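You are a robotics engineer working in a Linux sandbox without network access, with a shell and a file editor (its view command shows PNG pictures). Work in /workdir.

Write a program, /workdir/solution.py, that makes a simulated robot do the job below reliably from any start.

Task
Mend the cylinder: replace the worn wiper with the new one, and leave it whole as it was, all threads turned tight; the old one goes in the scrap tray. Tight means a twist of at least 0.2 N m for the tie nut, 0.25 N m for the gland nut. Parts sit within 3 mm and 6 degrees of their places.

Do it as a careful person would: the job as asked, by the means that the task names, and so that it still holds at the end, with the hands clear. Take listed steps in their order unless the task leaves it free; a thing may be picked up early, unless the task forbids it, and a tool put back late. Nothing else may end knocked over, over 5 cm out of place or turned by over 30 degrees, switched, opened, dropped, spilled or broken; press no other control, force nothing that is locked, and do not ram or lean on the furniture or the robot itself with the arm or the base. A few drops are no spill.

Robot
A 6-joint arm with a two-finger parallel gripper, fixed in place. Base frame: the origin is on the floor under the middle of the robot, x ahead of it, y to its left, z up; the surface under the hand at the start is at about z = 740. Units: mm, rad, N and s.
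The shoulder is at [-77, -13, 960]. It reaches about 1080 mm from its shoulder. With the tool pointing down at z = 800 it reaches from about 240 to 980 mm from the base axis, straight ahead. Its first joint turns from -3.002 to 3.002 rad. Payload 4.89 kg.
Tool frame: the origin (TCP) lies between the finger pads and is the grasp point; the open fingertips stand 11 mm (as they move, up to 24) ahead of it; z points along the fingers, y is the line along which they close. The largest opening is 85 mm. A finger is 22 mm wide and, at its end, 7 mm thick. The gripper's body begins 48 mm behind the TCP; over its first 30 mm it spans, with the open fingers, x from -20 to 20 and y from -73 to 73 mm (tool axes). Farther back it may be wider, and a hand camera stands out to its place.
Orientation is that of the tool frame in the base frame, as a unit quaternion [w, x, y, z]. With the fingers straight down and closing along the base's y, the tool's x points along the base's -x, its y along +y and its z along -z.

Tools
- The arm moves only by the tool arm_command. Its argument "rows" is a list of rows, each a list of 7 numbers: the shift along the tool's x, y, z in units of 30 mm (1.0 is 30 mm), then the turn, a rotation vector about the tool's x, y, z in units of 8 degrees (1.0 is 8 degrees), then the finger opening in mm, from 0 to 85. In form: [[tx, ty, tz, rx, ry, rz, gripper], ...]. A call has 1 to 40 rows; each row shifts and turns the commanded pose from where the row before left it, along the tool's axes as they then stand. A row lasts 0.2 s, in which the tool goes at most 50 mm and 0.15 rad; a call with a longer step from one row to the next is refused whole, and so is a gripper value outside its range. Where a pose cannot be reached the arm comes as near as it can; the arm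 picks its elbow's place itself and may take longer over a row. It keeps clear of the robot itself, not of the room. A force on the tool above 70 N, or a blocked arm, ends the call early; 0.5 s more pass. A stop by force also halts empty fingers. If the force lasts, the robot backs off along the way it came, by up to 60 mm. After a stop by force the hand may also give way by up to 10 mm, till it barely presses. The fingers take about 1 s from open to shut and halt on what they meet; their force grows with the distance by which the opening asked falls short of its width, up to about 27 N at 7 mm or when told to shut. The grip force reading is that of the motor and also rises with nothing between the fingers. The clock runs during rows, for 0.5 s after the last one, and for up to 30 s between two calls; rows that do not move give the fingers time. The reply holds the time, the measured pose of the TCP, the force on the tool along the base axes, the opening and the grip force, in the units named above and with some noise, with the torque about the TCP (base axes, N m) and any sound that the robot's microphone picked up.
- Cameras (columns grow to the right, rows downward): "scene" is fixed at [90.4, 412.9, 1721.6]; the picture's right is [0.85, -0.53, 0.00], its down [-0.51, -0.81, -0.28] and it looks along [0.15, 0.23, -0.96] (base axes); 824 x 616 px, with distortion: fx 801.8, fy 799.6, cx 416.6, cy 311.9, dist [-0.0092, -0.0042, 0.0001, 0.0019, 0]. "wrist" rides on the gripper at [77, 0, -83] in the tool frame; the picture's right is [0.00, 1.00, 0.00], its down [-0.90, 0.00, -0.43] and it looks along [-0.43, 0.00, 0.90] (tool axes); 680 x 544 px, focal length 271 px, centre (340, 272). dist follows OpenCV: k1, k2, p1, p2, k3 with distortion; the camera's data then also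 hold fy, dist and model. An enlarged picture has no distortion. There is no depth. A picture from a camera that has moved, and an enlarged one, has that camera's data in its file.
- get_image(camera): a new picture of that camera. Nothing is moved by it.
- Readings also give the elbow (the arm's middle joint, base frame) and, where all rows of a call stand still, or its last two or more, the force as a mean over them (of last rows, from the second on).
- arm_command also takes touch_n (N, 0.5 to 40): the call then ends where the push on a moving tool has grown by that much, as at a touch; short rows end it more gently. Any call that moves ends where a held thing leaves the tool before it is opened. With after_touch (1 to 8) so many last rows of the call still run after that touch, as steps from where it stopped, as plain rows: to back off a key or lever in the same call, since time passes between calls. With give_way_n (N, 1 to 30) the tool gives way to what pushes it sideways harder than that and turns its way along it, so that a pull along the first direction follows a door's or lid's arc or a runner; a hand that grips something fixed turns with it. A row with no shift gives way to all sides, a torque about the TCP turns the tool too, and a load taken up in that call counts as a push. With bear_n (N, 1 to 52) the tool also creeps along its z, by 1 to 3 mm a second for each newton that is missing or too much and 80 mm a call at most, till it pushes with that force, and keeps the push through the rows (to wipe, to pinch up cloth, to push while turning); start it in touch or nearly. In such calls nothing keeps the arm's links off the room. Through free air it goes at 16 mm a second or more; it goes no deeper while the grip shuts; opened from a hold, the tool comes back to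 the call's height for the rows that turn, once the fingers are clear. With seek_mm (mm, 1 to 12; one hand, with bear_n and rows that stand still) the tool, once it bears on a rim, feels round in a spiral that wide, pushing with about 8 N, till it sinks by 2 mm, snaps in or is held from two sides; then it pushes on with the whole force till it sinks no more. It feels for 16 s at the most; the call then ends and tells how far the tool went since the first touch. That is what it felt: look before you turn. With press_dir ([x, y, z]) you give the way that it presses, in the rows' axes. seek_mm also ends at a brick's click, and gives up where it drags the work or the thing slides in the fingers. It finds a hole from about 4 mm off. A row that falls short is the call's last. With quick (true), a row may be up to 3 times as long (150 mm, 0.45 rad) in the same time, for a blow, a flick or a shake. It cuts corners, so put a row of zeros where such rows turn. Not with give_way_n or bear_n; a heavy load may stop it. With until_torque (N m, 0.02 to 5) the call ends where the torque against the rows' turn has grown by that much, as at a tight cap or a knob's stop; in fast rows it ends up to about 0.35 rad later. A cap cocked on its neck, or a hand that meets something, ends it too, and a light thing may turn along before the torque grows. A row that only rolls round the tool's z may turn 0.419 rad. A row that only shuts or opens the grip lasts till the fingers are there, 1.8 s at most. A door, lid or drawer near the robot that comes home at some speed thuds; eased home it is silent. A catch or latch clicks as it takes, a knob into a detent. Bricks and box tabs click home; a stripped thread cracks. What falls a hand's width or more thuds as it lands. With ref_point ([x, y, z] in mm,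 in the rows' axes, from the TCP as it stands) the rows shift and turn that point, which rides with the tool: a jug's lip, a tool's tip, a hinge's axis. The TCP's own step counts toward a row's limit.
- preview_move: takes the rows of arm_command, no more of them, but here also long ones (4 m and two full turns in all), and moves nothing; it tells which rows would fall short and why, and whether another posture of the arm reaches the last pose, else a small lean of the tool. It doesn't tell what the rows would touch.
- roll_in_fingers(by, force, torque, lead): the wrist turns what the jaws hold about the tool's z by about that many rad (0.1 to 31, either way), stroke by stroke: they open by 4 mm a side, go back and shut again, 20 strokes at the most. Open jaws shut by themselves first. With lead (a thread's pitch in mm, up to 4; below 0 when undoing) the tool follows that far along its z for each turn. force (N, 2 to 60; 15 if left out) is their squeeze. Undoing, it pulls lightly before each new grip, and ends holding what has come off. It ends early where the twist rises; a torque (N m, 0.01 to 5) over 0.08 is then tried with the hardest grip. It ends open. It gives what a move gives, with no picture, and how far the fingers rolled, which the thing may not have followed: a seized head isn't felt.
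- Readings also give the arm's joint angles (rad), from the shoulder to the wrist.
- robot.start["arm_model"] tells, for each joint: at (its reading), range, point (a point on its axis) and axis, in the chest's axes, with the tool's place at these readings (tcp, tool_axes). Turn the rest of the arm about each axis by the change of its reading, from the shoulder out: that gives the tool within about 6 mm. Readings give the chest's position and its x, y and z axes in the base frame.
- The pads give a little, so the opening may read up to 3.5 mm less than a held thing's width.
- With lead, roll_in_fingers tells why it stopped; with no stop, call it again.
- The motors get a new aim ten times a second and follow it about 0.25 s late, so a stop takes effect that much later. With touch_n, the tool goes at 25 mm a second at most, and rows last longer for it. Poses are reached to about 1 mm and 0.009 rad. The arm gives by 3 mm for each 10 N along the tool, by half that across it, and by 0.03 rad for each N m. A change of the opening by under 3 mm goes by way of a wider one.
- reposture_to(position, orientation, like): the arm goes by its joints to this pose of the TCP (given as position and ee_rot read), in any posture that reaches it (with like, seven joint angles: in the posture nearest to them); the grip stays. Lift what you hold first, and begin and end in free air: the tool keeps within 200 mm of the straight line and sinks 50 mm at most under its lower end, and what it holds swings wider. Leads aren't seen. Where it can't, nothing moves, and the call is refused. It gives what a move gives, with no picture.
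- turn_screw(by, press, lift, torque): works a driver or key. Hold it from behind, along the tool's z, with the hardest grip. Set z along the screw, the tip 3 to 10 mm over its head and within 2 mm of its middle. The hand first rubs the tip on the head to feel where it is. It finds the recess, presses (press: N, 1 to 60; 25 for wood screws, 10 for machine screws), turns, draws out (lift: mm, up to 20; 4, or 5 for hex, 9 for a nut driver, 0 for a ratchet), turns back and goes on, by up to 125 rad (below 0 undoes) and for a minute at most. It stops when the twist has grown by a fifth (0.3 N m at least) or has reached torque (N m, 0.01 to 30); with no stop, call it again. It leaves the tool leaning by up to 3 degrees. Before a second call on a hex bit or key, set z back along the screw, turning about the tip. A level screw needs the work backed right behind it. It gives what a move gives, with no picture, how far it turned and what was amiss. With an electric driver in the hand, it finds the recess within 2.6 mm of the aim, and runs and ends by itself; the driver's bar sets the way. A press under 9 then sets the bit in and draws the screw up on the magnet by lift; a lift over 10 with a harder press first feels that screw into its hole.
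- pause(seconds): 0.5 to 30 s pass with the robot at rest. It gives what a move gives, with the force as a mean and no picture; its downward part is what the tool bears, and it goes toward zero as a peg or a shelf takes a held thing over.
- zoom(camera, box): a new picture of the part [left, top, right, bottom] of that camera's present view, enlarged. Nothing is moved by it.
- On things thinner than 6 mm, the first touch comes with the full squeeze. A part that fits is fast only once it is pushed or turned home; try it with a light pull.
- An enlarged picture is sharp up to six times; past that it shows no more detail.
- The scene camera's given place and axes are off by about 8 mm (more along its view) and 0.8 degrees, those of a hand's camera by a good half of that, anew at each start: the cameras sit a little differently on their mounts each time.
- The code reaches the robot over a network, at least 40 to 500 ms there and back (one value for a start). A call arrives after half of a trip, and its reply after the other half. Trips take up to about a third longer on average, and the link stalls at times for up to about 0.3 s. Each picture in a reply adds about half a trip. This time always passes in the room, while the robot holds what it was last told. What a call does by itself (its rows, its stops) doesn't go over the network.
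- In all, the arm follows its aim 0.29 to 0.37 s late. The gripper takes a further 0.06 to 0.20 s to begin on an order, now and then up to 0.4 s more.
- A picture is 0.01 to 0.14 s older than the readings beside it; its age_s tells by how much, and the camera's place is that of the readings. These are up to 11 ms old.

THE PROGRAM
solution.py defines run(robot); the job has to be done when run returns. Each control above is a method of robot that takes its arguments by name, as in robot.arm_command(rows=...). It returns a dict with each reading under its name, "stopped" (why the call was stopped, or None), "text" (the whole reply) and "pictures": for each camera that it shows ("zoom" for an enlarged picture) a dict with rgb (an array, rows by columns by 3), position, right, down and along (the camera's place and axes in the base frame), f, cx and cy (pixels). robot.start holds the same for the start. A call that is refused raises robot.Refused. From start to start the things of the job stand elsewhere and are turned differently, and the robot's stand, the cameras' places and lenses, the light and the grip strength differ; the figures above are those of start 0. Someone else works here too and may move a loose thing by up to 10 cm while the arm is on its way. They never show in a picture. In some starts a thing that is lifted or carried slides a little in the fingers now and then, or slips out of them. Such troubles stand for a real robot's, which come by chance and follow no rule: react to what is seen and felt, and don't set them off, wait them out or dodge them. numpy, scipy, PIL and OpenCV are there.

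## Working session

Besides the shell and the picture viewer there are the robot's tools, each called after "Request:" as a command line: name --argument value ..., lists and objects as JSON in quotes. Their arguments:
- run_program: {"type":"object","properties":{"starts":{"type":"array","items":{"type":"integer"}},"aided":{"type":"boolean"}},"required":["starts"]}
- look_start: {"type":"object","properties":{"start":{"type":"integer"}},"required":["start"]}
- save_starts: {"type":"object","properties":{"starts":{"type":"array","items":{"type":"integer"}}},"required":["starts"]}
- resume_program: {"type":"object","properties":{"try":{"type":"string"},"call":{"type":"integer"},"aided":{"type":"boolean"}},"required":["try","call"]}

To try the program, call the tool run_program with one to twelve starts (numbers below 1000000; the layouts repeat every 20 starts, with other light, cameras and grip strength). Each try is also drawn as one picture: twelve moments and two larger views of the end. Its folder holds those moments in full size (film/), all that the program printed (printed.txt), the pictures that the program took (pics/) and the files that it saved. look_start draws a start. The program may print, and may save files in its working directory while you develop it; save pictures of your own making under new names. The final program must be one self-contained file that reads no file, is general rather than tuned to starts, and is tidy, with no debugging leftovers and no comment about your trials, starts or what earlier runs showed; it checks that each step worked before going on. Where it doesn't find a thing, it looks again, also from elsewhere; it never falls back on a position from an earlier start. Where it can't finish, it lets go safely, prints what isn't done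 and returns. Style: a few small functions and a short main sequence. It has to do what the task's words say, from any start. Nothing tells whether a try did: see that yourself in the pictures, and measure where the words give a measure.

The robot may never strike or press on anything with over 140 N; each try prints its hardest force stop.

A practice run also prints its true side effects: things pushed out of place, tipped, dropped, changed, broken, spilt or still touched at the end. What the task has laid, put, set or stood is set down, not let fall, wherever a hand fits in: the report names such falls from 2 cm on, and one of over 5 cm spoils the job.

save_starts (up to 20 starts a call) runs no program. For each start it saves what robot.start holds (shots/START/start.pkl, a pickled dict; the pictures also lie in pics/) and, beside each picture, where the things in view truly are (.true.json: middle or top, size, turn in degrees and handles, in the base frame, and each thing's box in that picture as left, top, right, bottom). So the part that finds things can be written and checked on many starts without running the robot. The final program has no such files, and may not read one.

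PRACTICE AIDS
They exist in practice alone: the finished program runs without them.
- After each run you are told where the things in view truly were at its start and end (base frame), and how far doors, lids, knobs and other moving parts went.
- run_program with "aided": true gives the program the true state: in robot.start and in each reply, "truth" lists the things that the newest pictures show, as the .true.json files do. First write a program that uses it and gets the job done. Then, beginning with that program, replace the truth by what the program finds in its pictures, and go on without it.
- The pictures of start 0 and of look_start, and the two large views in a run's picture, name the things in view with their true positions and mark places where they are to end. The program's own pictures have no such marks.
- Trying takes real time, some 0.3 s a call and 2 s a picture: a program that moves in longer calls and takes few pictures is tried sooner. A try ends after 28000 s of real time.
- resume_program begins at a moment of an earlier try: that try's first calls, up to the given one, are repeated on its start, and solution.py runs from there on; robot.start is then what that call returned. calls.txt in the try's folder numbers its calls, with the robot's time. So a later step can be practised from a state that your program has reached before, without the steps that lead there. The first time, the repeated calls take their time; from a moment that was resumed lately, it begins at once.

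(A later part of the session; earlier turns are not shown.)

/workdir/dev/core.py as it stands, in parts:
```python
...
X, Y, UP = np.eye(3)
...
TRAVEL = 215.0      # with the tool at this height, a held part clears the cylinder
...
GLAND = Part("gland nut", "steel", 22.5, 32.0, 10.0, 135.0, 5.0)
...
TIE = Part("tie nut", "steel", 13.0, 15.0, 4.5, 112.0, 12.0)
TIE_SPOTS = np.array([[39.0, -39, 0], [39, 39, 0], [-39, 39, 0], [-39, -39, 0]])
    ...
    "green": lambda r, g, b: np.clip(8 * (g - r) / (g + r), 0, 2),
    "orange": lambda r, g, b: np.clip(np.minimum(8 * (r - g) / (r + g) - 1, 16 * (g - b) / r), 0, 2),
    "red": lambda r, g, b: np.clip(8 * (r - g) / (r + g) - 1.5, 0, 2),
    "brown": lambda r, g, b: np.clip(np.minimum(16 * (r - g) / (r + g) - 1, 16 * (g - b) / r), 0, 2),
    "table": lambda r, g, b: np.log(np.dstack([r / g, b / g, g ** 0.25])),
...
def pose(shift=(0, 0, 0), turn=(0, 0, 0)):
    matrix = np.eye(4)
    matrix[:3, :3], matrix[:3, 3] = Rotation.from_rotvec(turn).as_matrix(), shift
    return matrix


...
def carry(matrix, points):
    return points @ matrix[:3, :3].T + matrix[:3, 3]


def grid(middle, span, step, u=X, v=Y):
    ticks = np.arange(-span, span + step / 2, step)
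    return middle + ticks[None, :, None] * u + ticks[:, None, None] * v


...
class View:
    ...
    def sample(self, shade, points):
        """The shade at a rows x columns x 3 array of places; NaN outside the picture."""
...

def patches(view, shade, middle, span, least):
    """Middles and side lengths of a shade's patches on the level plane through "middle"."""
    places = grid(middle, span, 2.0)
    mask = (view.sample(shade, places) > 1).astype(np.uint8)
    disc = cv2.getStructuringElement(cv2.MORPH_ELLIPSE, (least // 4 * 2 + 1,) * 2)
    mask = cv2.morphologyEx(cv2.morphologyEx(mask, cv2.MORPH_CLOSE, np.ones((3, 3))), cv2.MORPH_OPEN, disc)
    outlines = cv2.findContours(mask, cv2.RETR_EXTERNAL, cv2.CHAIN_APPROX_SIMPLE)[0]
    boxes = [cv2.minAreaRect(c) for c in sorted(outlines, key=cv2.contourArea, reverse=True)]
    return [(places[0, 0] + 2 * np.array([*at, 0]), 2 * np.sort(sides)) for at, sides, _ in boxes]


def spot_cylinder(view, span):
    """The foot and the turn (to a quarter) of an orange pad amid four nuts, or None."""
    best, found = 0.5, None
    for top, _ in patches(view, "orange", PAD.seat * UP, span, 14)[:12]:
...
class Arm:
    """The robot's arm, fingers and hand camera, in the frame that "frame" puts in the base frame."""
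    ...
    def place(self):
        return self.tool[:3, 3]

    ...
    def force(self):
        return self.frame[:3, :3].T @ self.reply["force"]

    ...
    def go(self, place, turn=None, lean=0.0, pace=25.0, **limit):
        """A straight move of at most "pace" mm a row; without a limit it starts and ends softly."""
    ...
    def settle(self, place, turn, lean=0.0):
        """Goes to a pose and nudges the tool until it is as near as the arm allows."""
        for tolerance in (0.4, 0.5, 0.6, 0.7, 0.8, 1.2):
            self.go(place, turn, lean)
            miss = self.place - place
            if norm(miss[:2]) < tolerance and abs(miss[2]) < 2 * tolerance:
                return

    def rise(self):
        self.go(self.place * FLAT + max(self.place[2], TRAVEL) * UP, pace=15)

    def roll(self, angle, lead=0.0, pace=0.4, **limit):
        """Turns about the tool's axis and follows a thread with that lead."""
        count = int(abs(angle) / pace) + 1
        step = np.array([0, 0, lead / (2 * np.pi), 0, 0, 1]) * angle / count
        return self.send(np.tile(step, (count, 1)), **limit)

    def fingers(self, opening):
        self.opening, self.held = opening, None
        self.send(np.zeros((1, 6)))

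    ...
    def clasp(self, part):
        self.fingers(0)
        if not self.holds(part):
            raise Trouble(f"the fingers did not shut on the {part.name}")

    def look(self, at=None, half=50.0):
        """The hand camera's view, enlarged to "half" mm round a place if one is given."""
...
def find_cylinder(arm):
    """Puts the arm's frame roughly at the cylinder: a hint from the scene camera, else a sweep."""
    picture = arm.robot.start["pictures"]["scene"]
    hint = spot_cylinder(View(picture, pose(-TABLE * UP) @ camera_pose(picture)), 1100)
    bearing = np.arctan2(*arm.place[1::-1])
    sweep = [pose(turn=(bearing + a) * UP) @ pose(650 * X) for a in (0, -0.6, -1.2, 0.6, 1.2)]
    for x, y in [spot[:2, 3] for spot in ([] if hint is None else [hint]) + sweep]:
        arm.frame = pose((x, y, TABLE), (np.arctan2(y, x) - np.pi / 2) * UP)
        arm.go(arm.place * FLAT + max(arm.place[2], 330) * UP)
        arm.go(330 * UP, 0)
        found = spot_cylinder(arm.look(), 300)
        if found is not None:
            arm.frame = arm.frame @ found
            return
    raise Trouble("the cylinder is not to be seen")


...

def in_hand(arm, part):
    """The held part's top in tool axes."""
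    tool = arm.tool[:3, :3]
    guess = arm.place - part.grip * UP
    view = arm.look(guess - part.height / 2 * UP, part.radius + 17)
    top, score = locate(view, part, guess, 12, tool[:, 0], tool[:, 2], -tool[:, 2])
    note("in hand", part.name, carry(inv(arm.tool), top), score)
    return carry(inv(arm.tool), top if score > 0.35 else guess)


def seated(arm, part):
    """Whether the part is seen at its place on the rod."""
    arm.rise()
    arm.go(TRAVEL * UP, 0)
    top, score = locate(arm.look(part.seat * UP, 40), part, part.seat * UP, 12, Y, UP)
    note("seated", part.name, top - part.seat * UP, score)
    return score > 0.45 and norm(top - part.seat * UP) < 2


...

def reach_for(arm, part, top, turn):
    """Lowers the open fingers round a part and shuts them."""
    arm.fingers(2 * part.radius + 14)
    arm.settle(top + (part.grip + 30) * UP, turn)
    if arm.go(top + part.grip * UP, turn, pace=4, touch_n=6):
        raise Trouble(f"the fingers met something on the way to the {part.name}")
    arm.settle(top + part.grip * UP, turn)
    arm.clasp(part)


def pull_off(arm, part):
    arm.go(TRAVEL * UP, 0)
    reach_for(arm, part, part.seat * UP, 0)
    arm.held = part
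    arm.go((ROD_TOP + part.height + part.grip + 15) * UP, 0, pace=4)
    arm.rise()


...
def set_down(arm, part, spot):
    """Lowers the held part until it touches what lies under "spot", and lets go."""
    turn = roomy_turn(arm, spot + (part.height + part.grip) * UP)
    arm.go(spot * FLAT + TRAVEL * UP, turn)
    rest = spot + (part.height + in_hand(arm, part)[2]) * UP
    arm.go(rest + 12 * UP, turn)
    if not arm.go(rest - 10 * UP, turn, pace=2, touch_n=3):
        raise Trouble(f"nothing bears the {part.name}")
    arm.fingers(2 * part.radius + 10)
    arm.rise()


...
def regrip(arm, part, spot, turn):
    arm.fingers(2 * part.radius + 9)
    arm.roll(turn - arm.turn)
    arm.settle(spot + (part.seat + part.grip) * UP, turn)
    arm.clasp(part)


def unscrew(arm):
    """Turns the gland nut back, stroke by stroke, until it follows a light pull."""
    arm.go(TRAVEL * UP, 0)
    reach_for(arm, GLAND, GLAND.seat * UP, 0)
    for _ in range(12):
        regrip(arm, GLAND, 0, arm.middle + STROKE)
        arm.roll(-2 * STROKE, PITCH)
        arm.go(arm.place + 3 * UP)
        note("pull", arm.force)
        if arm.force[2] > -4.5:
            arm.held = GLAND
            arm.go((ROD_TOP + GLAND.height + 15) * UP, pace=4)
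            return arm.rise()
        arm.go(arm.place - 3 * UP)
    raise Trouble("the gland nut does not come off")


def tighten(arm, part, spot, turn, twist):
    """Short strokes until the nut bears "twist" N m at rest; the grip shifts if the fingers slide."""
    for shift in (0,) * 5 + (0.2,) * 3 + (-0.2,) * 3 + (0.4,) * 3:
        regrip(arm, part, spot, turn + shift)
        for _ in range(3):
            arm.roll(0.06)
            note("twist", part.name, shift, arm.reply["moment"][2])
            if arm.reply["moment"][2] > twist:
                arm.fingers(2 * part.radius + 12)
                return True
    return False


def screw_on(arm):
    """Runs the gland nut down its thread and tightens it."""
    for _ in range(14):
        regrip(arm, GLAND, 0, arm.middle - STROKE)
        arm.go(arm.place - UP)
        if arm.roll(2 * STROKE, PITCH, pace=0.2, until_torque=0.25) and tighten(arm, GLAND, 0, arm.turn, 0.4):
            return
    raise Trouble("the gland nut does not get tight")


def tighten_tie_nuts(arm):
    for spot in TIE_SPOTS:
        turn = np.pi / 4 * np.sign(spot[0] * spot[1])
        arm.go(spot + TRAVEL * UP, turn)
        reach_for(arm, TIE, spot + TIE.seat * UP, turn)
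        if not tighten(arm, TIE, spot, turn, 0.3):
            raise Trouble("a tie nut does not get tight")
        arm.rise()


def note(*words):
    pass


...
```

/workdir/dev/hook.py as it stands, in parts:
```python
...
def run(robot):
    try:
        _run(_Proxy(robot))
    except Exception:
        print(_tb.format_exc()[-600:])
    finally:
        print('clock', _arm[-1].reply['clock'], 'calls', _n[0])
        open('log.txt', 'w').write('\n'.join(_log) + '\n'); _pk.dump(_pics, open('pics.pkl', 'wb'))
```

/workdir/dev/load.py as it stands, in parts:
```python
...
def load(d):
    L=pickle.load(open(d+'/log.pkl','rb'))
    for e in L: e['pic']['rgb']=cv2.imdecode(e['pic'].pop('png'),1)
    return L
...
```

View /workdir/runs/013_start4/film.png

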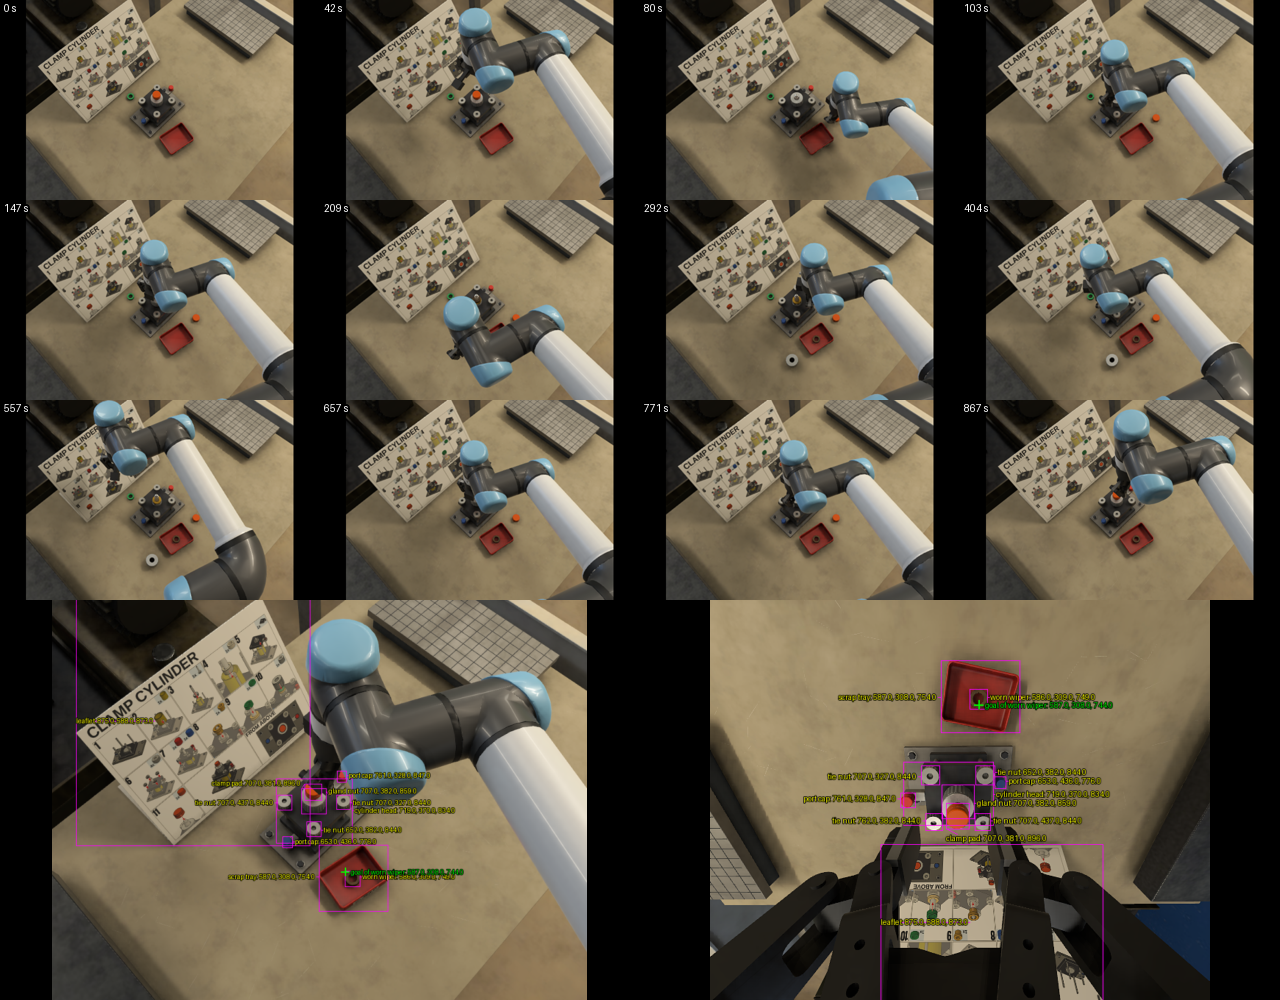

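```bash
cd /workdir; cat > dev/x1.py <<'E'

def run(robot):
    arm=Arm(robot); arm.frame=pose((707.1,381.8,740),-np.pi/4*UP); arm.opening=39
    def ang(spot):
        r=robot.get_image(camera='wrist')
        return [-45-t['yaw'] for t in r['truth'] if t['name']=='tie nut' and norm((carry(inv(arm.frame),np.array(t['centre']))-spot)[:2])<5][0]
    for k,spot in enumerate(TIE_SPOTS):
        turn = np.pi / 4 * np.sign(spot[0] * spot[1])
        arm.go(spot + TRAVEL * UP, turn)
        reach_for(arm, TIE, spot + TIE.seat * UP, turn)
        for j in range(7):
            s=[0,-.1,-.15+.08*j,-.2+.1*j][k]
            regrip(arm,TIE,spot,turn+s)
            out=['%d s%.2f m%.2f'%(k,s,arm.reply['moment'][2])]
            for i in range(3):
                arm.roll(.06); m=arm.reply['moment'][2]
                arm.reply=robot.pause(seconds=.6); m2=arm.reply['moment'][2]
                arm.reply=robot.pause(seconds=1.5); m3=arm.reply['moment'][2]
                out.append('| t%5.1f %.2f %.2f %.2f a%2d'%(np.degrees(arm.turn-turn),m,m2,m3,ang(spot)))
            print(*out)
        arm.fingers(38); print('end',ang(spot)); arm.rise()
E
cat dev/core.py dev/x1.py > solution.py; sed -n '140,146p' runs/013_start4/calls.txt; grep -n "^14[0-4] " runs/013_start4/log.txt | cut -c1-100
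```

```text
140 257.2 s arm_command
141 258.7 s arm_command
142 262.4 s arm_command
143 265.3 s arm_command
144 267.1 s arm_command
145 268.8 s arm_command
146 270.1 s arm_command
163:140 257 scrap>set_down>go p[ -33.2 -137.4   30. ] t-0.01 z[4 0] F[ 0.7 -0.7  0.2] M[0.01, 0.0, 0
164:141 259 scrap>set_down>fingers p[ -33.5 -137.    30. ] t-0.01 z[ 4 -2] F[1.  0.1 0.7] M[0.02, 0.
165:142 262 set_down>rise>go p[ -32.7 -136.8  214.8] t-0.01 z[ 4 -2] F[ 0.2 -0.1 -0.8] M[0.0, 0.0, -
166:143 265 _run_code>tighten_tie_nuts>go p[ 39.2 -39.9 214.8] t-0.78 z[-8  0] F[-0.6  0.1  0. ] M[-
167:144 267 tighten_tie_nuts>reach_for>fingers p[ 39.2 -39.9 214.9] t-0.78 z[-8  0] F[ 0.1 -0.7  0.3
```

Request:
resume_program --try "013_start4" --call 142 --aided true

```text
start 4: the program crashed; ended at 257 s after 0 calls; force stops 0; side effects: none; picture: runs/014_start4/film.png
truly, at the start (base frame, mm): cylinder barrel middle [707.0, 382.0, 793.0], turned -45.0 degrees; cylinder head middle [719.0, 370.0, 834.0], turned -45.0 degrees; wiper middle [774.0, 495.0, 745.0], turned 159.0 degrees; tie nut middle [652.0, 382.0, 844.0], turned -45.0 degrees; tie nut middle [707.0, 437.0, 844.0], turned -45.0 degrees; tie nut middle [707.0, 327.0, 844.0], turned -45.0 degrees; tie nut middle [762.0, 382.0, 844.0], turned -45.0 degrees; port cap middle [653.0, 436.0, 776.0], turned -45.0 degrees; port cap middle [761.0, 328.0, 847.0], turned -45.0 degrees; gland nut middle [707.0, 382.0, 859.0], turned -45.0 degrees; clamp pad middle [707.0, 382.0, 896.0], turned -45.0 degrees; scrap top [587.0, 308.0, 744.0], turned -56.0 degrees
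truly, at the end (base frame, mm): cylinder barrel middle [707.0, 382.0, 793.0], turned -45.0 degrees; piston rod middle [707.0, 382.0, 835.0], turned -45.0 degrees; cylinder head middle [719.0, 370.0, 834.0], turned -45.0 degrees; gland bush middle [707.0, 382.0, 847.0], turned -45.0 degrees; wiper middle [774.0, 495.0, 745.0], turned 159.0 degrees; tie nut middle [652.0, 382.0, 844.0], turned -45.0 degrees; tie nut middle [707.0, 437.0, 844.0], turned -45.0 degrees; tie nut middle [762.0, 382.0, 844.0], turned -45.0 degrees; port cap middle [653.0, 436.0, 776.0], turned -45.0 degrees; gland nut middle [501.0, 402.0, 756.0], turned 15.0 degrees; clamp pad middle [675.0, 228.0, 748.0], turned -46.0 degrees; worn wiper middle [586.0, 309.0, 749.0], turned -45.0 degrees; scrap top [587.0, 308.0, 744.0], turned -56.0 degrees; scrap tray middle [587.0, 308.0, 754.0], turned -56.0 degrees; leaflet middle [875.0, 588.0, 873.0], turned -45.0 degrees
Traceback (most recent call last):
  File "solution.py", line 546, in run
    arm=Arm(robot); arm.frame=pose((707.1,381.8,740),-np.pi/4*UP); arm.opening=39
  File "solution.py", line 163, in __init__
    self.lens = robot.start["pictures"]["wrist"]
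                ~~~~~~~~~~~~~~~~~~~~~~~^^^^^^^^^
KeyError: 'wrist'
```

```bash
cd /workdir; sed -i 's/^    arm=Arm(robot); arm.frame/    robot.start["pictures"]=robot.get_image(camera="wrist")["pictures"]\n    arm=Arm(robot); arm.frame/' dev/x1.py; cat dev/core.py dev/x1.py > solution.py
```

```text
(no output)
```

Request:
resume_program --try "013_start4" --call 142 --aided true

```text
start 4: the program ran to its end; ended at 941 s after 513 calls; force stops 0; side effects: none; picture: runs/015_start4/film.png
truly, at the start (base frame, mm): cylinder barrel middle [707.0, 382.0, 793.0], turned -45.0 degrees; cylinder head middle [719.0, 370.0, 834.0], turned -45.0 degrees; wiper middle [774.0, 495.0, 745.0], turned 159.0 degrees; tie nut middle [652.0, 382.0, 844.0], turned -45.0 degrees; tie nut middle [707.0, 437.0, 844.0], turned -45.0 degrees; tie nut middle [707.0, 327.0, 844.0], turned -45.0 degrees; tie nut middle [762.0, 382.0, 844.0], turned -45.0 degrees; port cap middle [653.0, 436.0, 776.0], turned -45.0 degrees; port cap middle [761.0, 328.0, 847.0], turned -45.0 degrees; gland nut middle [707.0, 382.0, 859.0], turned -45.0 degrees; clamp pad middle [707.0, 382.0, 896.0], turned -45.0 degrees; scrap top [587.0, 308.0, 744.0], turned -56.0 degrees
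truly, at the end (base frame, mm): piston rod middle [707.0, 382.0, 835.0], turned -45.0 degrees; cylinder head middle [719.0, 370.0, 834.0], turned -45.0 degrees; gland bush middle [707.0, 382.0, 847.0], turned -45.0 degrees; wiper middle [774.0, 495.0, 745.0], turned 159.0 degrees; tie nut middle [652.0, 382.0, 844.0], turned -60.0 degrees; tie nut middle [707.0, 437.0, 844.0], turned -51.0 degrees; tie nut middle [707.0, 327.0, 844.0], turned -75.0 degrees; port cap middle [653.0, 436.0, 776.0], turned -45.0 degrees; port cap middle [761.0, 328.0, 847.0], turned -45.0 degrees; gland nut middle [501.0, 402.0, 756.0], turned 15.0 degrees; clamp pad middle [675.0, 228.0, 748.0], turned -46.0 degrees; worn wiper middle [586.0, 309.0, 749.0], turned -45.0 degrees; scrap top [587.0, 308.0, 744.0], turned -56.0 degrees; scrap tray middle [587.0, 308.0, 754.0], turned -56.0 degrees; leaflet middle [875.0, 588.0, 873.0], turned -45.0 degrees
0.24 a27 | t  9.7 0.40 0.15 0.21 a29
0 s0.00 m-0.03 | t  3.5 -0.08 -0.11 -0.18 a29 | t  6.6 0.33 0.12 0.04 a29 | t  9.9 0.39 0.18 0.22 a29
0 s0.00 m-0.10 | t  3.7 -0.08 -0.10 -0.12 a29 | t  6.6 0.30 0.12 0.08 a29 | t 10.0 0.44 0.29 0.19 a30
0 s0.00 m-0.04 | t  3.6 -0.09 -0.07 -0.14 a29 | t  6.6 0.22 0.09 0.05 a29 | t 10.0 0.44 0.19 0.17 a30
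end 30.0
1 s-0.10 m0.02 | t -2.6 0.12 0.03 0.05 a 3 | t  0.8 0.14 0.06 0.04 a 7 | t  4.4 0.18 0.09 0.05 a10
1 s-0.10 m0.06 | t -2.2 0.23 0.10 0.07 a14 | t  1.0 0.30 0.15 0.12 a17 | t  4.4 0.28 0.19 0.13 a21
1 s-0.10 m-0.11 | t -2.3 0.21 -0.01 0.01 a21 | t  0.8 0.36 0.24 0.11 a22 | t  4.2 0.47 0.24 0.13 a25
1 s-0.10 m-0.05 | t -2.2 -0.09 -0.16 -0.14 a24 | t  1.1 0.19 0.03 -0.04 a24 | t  4.2 0.42 0.22 0.10 a25
1 s-0.10 m0.01 | t -2.3 -0.04 -0.13 -0.15 a25 | t  1.3 0.20 0.05 0.02 a25 | t  4.4 0.41 0.17 0.10 a25
1 s-0.10 m-0.10 | t -2.2 -0.02 -0.08 -0.08 a25 | t  1.0 0.13 -0.05 -0.09 a25 | t  4.1 0.40 0.20 0.13 a25
1 s-0.10 m-0.08 | t -1.9 -0.03 -0.13 -0.18 a25 | t  1.3 0.16 0.06 -0.02 a25 | t  4.5 0.44 0.27 0.17 a25
end 25.0
2 s-0.15 m0.00 | t -5.1 0.29 0.14 0.09 a 3 | t -1.8 0.25 0.14 0.07 a 3 | t  1.7 0.20 0.10 0.08 a 3
2 s-0.07 m0.05 | t -1.0 0.28 0.10 0.10 a 4 | t  2.6 0.24 0.07 0.07 a 4 | t  5.8 0.23 0.10 0.05 a 5
2 s0.01 m0.00 | t  3.8 0.23 0.14 0.02 a 5 | t  7.3 0.17 0.10 0.00 a 5 | t 10.9 0.11 0.05 -0.01 a 5
2 s0.09 m0.01 | t  8.5 0.16 0.02 0.01 a 5 | t 12.1 0.10 0.03 0.00 a 5 | t 15.6 0.09 0.03 0.00 a 5
2 s0.17 m-0.01 | t 13.4 0.14 0.04 -0.04 a 5 | t 16.7 0.07 0.02 -0.04 a 5 | t 20.4 0.03 -0.07 -0.07 a 5
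2 s0.25 m-0.04 | t 18.0 0.08 -0.03 -0.09 a 5 | t 21.8 0.00 -0.10 -0.05 a 5 | t 24.7 -0.04 -0.08 -0.06 a 4
2 s0.33 m-0.01 | t 22.5 -0.06 -0.08 -0.06 a 4 | t 25.7 0.16 0.05 -0.07 a 4 | t 29.1 0.29 0.17 0.07 a 6
end 6.0
3 s-0.20 m0.07 | t -8.1 0.21 0.04 0.07 a 3 | t -4.9 0.21 0.14 0.10 a 6 | t -1.5 0.29 0.16 0.11 a10
3 s-0.10 m0.02 | t -2.2 0.31 0.13 0.10 a12 | t  1.3 0.32 0.14 0.12 a13 | t  4.6 0.22 0.10 0.08 a13
3 s0.00 m0.00 | t  3.1 0.20 0.11 0.11 a14 | t  6.4 0.26 0.13 0.12 a14 | t 10.1 0.27 0.12 0.11 a15
3 s0.10 m0.05 | t  9.1 0.26 0.18 0.08 a15 | t 12.6 0.14 0.10 0.04 a15 | t 16.0 0.19 0.08 0.03 a15
3 s0.20 m0.01 | t 14.8 0.22 0.10 -0.01 a16 | t 18.6 0.19 0.06 -0.02 a16 | t 21.9 0.16 0.07 -0.04 a16
3 s0.30 m-0.02 | t 20.1 0.18 0.12 -0.01 a16 | t 23.8 0.10 0.09 -0.01 a16 | t 27.3 0.08 0.00 -0.04 a16
3 s0.40 m-0.07 | t 26.2 0.05 0.03 -0.03 a16 | t 29.8 0.05 -0.01 -0.11 a16 | t 33.1 0.00 -0.07 -0.07 a15
end 15.0
```

```bash
cd /workdir; cat > dev/t7.py <<'E'
import sys,time,json,pickle; sys.path.insert(0,'dev')
from core import *
np.set_printoptions(precision=2,suppress=True)
for s in range(20):
    d=pickle.load(open(f'shots/{s}/start.pkl','rb'))
    T=json.load(open(f'shots/{s}/pics/000_scene.true.json'))['things']
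    im=cv2.GaussianBlur(d['pictures']['scene']['rgb'].astype(np.float32),(0,0),.8)+6
    out=[]
    for n in ('clamp pad','scrap tray','scrap'):
        for t in T:
            if t['name']==n and 'box' in t:
                l,u,r,b=t['box']; c=im[int(u):int(b),int(l):int(r)].reshape(-1,3); c=c[(c[:,0]-c[:,1])/(c[:,0]+c[:,1])>.25]
                if len(c): out.append((n,np.median(c,0).round(),np.percentile(16*(c[:,1]-c[:,2])/c[:,0],[10,50,90])))
    print(s,*out[:2])
E
python3 dev/t7.py
```

```text
0 ('clamp pad', array([212.,  93.,  34.], dtype=float32), array([3.27, 4.35, 4.47]))
1 ('clamp pad', array([190.,  78.,  23.], dtype=float32), array([3.5 , 4.49, 4.66])) ('scrap tray', array([125.,  50.,  41.], dtype=float32), array([1.01, 1.16, 1.49]))
2 ('clamp pad', array([172.,  71.,  24.], dtype=float32), array([3.33, 4.3 , 4.41]))
3 ('clamp pad', array([163.,  68.,  23.], dtype=float32), array([3.33, 4.35, 4.48]))
4 ('clamp pad', array([194.,  78.,  24.], dtype=float32), array([3.08, 4.23, 4.37]))
5 ('clamp pad', array([229.,  95.,  31.], dtype=float32), array([3.35, 4.41, 4.52])) ('scrap tray', array([148.,  66.,  56.], dtype=float32), array([0.95, 1.06, 1.43]))
6 ('clamp pad', array([167.,  66.,  21.], dtype=float32), array([2.94, 4.28, 4.42]))
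7 ('clamp pad', array([221.,  83.,  24.], dtype=float32), array([3.21, 4.22, 4.33])) ('scrap tray', array([119.,  50.,  40.], dtype=float32), array([1.07, 1.35, 2.19]))
8 ('clamp pad', array([200.,  76.,  25.], dtype=float32), array([3.25, 4.08, 4.23]))
9 ('clamp pad', array([164.,  78.,  36.], dtype=float32), array([3.65, 3.96, 4.82]))
10 ('clamp pad', array([228.,  93.,  35.], dtype=float32), array([3.06, 3.92, 4.04]))
11 ('clamp pad', array([198.,  78.,  28.], dtype=float32), array([3.38, 3.94, 4.06]))
12 ('clamp pad', array([176.,  72.,  26.], dtype=float32), array([3.19, 4.23, 4.42]))
13 ('clamp pad', array([116.,  57.,  30.], dtype=float32), array([3.46, 3.93, 4.52]))
14 ('clamp pad', array([173.,  74.,  29.], dtype=float32), array([3.1 , 4.04, 4.21]))
15 ('clamp pad', array([168.,  77.,  41.], dtype=float32), array([2.9 , 3.41, 4.42]))
16 ('clamp pad', array([151.,  63.,  23.], dtype=float32), array([3.52, 4.13, 4.32]))
17 ('clamp pad', array([177.,  74.,  28.], dtype=float32), array([3.07, 4.14, 4.32]))
18 ('clamp pad', array([199.,  84.,  34.], dtype=float32), array([3.21, 3.96, 4.16]))
19 ('clamp pad', array([169.,  72.,  23.], dtype=float32), array([3.57, 4.61, 4.72])) ('scrap tray', array([115.,  51.,  42.], dtype=float32), array([1.02, 1.14, 1.47]))
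```

```bash
cd /workdir; python3 - <<'E'
import re
s=open('dev/core.py').read()
def rep(a,b):
    global s
    assert s.count(a)==1,(a,s.count(a)); s=s.replace(a,b)
def repf(name,new):
    global s
    m=re.search(r'^def %s\(.*?(?=^\n\n|\Z)'%name,s,re.S|re.M); s=s[:m.start()]+new.lstrip('\n')+s[m.end():]
rep('''16 * (g - b) / r), 0, 2),
    "red": lambda r, g, b: np.clip(8 * (r - g) / (r + g) - 1.5, 0, 2),
    "brown": lambda r, g, b: np.clip(np.minimum(16 * (r - g) / (r + g) - 1, 16 * (g - b) / r), 0, 2),''',
'''16 * (g - b) / r - 1), 0, 2),
    "red": lambda r, g, b: np.minimum(8 * (r - g) / (r + g) - 1, 3.8 - 16 * (g - b) / r),
    "brown": lambda r, g, b: -4 * np.log(r) - 24 * np.maximum(g - r, 0) / (g + r),''')
repf('patches','''
def patches(view, shade, middle, span, least):
    """Middles and side lengths of a shade's patches on the level plane through "middle"."""
    def outlines(mask):
        return cv2.findContours(mask, cv2.RETR_EXTERNAL, cv2.CHAIN_APPROX_SIMPLE)[0]

    places = grid(middle, span, 2.0)
    mask = (view.sample(shade, places) > 1).astype(np.uint8)
    mask = cv2.drawContours(mask, outlines(mask), -1, 1, cv2.FILLED)
    disc = cv2.getStructuringElement(cv2.MORPH_ELLIPSE, (least // 4 * 2 + 1,) * 2)
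    found = sorted(outlines(cv2.morphologyEx(mask, cv2.MORPH_OPEN, disc)), key=cv2.contourArea)[::-1]
    return [(places[0, 0] + 2 * np.array([*at, 0]), 2 * np.sort(sides))
            for at, sides, _ in map(cv2.minAreaRect, found)]
''')
rep('pose(650 * X) for a in (0, -0.6, -1.2, 0.6, 1.2)]','pose(720 * X) for a in (0, -0.4, -0.8, -1.2, 0.4, 0.8, 1.2)]')
rep('spot_cylinder(arm.look(), 300)','spot_cylinder(arm.look(), 450)')
rep('part.seat * UP, 12, Y, UP)','part.seat * UP, 12, 0 * Y, UP)')
rep('''    rest = spot + (part.height + in_hand(arm, part)[2]) * UP
    arm.go(rest + 12 * UP, turn)
    if not arm.go(rest - 10 * UP, turn, pace=2, touch_n=3):''','''    in_hand(arm, part)
    rest = spot + (part.height + part.grip) * UP
    arm.go(rest + 18 * UP, turn)
    if not arm.go(rest - 14 * UP, turn, pace=2, touch_n=3):''')
rep('''        arm.go(arm.place + 3 * UP)
        note("pull", arm.force)
        if arm.force[2] > -4.5:''','''        height = arm.place[2]
        arm.go(arm.place + 4 * UP)
        if arm.place[2] > height + 2.5:''')
rep("arm.go(arm.place - 3 * UP)","arm.go(arm.place - 4 * UP)")
repf('tighten','''
def tighten(arm, part, spot, turn, twist):
    """Turns in small steps until the nut bears well over "twist" N m; grips anew if the fingers slide."""
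    for margin in (1.75, 1.75, 1.5, 1.35):
        regrip(arm, part, spot, turn)
        for _ in range(13):
            arm.roll(0.06)
            note("twist", part.name, arm.reply["moment"][2])
            if arm.reply["moment"][2] > margin * twist:
                arm.fingers(2 * part.radius + 10)
                return True
    return False
''')
rep("tighten(arm, GLAND, 0, arm.turn, 0.4)","tighten(arm, GLAND, 0, 0, 0.25)")
rep("turn = np.pi / 4 * np.sign(spot[0] * spot[1])","turn = np.pi / 4 * np.sign(spot[0] * spot[1]) - 0.33")
rep("tighten(arm, TIE, spot, turn, 0.3)","tighten(arm, TIE, spot, turn, 0.2)")
rep('''    arm.settle(top + part.grip * UP, turn)
    arm.clasp(part)
''','''    arm.settle(top + part.grip * UP, turn)
''')
rep('''    reach_for(arm, part, part.seat * UP, 0)
''','''    reach_for(arm, part, part.seat * UP, 0)
    arm.clasp(part)
''')
rep('''            reach_for(arm, part, top, turn)
''','''            reach_for(arm, part, top, turn)
            arm.clasp(part)
''')
rep('"""Lowers the open fingers round a part and shuts them."""','"""Lowers the open fingers round a part."""')
open('dev/core.py','w').write(s)
h=open('dev/hook.py').read()
h=h.replace("print(_tb.format_exc()[-600:])","""print(_tb.format_exc().strip().split('\\n')[-1], [x.name for x in _tb.extract_tb(_sys.exc_info()[2])][2:])
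        _arm[-1].robot.pause(seconds=3); _arm[-1].robot.get_image(camera='wrist'); _arm[-1].robot.get_image(camera='scene')""")
h+='''_go = Arm.go
def _g(self, place, *a, **k):
    r = _go(self, place, *a, **k)
    if not r and norm(self.place - place) > 2.5: note('miss', (self.place - place).round(1))
    return r
Arm.go = _g
'''
open('dev/hook.py','w').write(h)
E
cat dev/core.py dev/hook.py > solution.py; python3 dev/t6.py | cut -d']' -f1 | tr '\n' ' '
```

```text
0 [ -6.35 -16.35 1 [-1.37  1.42 2 [ -3.7  -14.25 3 [ 5.45 -3.5  4 [-18.35 -13.3  5 [-2.6   1.35 6 [-1.7  -9.35 7 [ -5.5 -11.4 8 [13.    1.25 9 [-3.05 -8.6  10 [-9.45 -7.3  11 [-13.65  10.45 12 [ 8.05 10.45 13 [37.3  -8.15 14 [10.9   4.15 15 [-0.55 17.3  16 [-21.8    2.85 17 [-5.55 -1.   18 [11.15 -0.05 19 [-28.8  -5.1 
```

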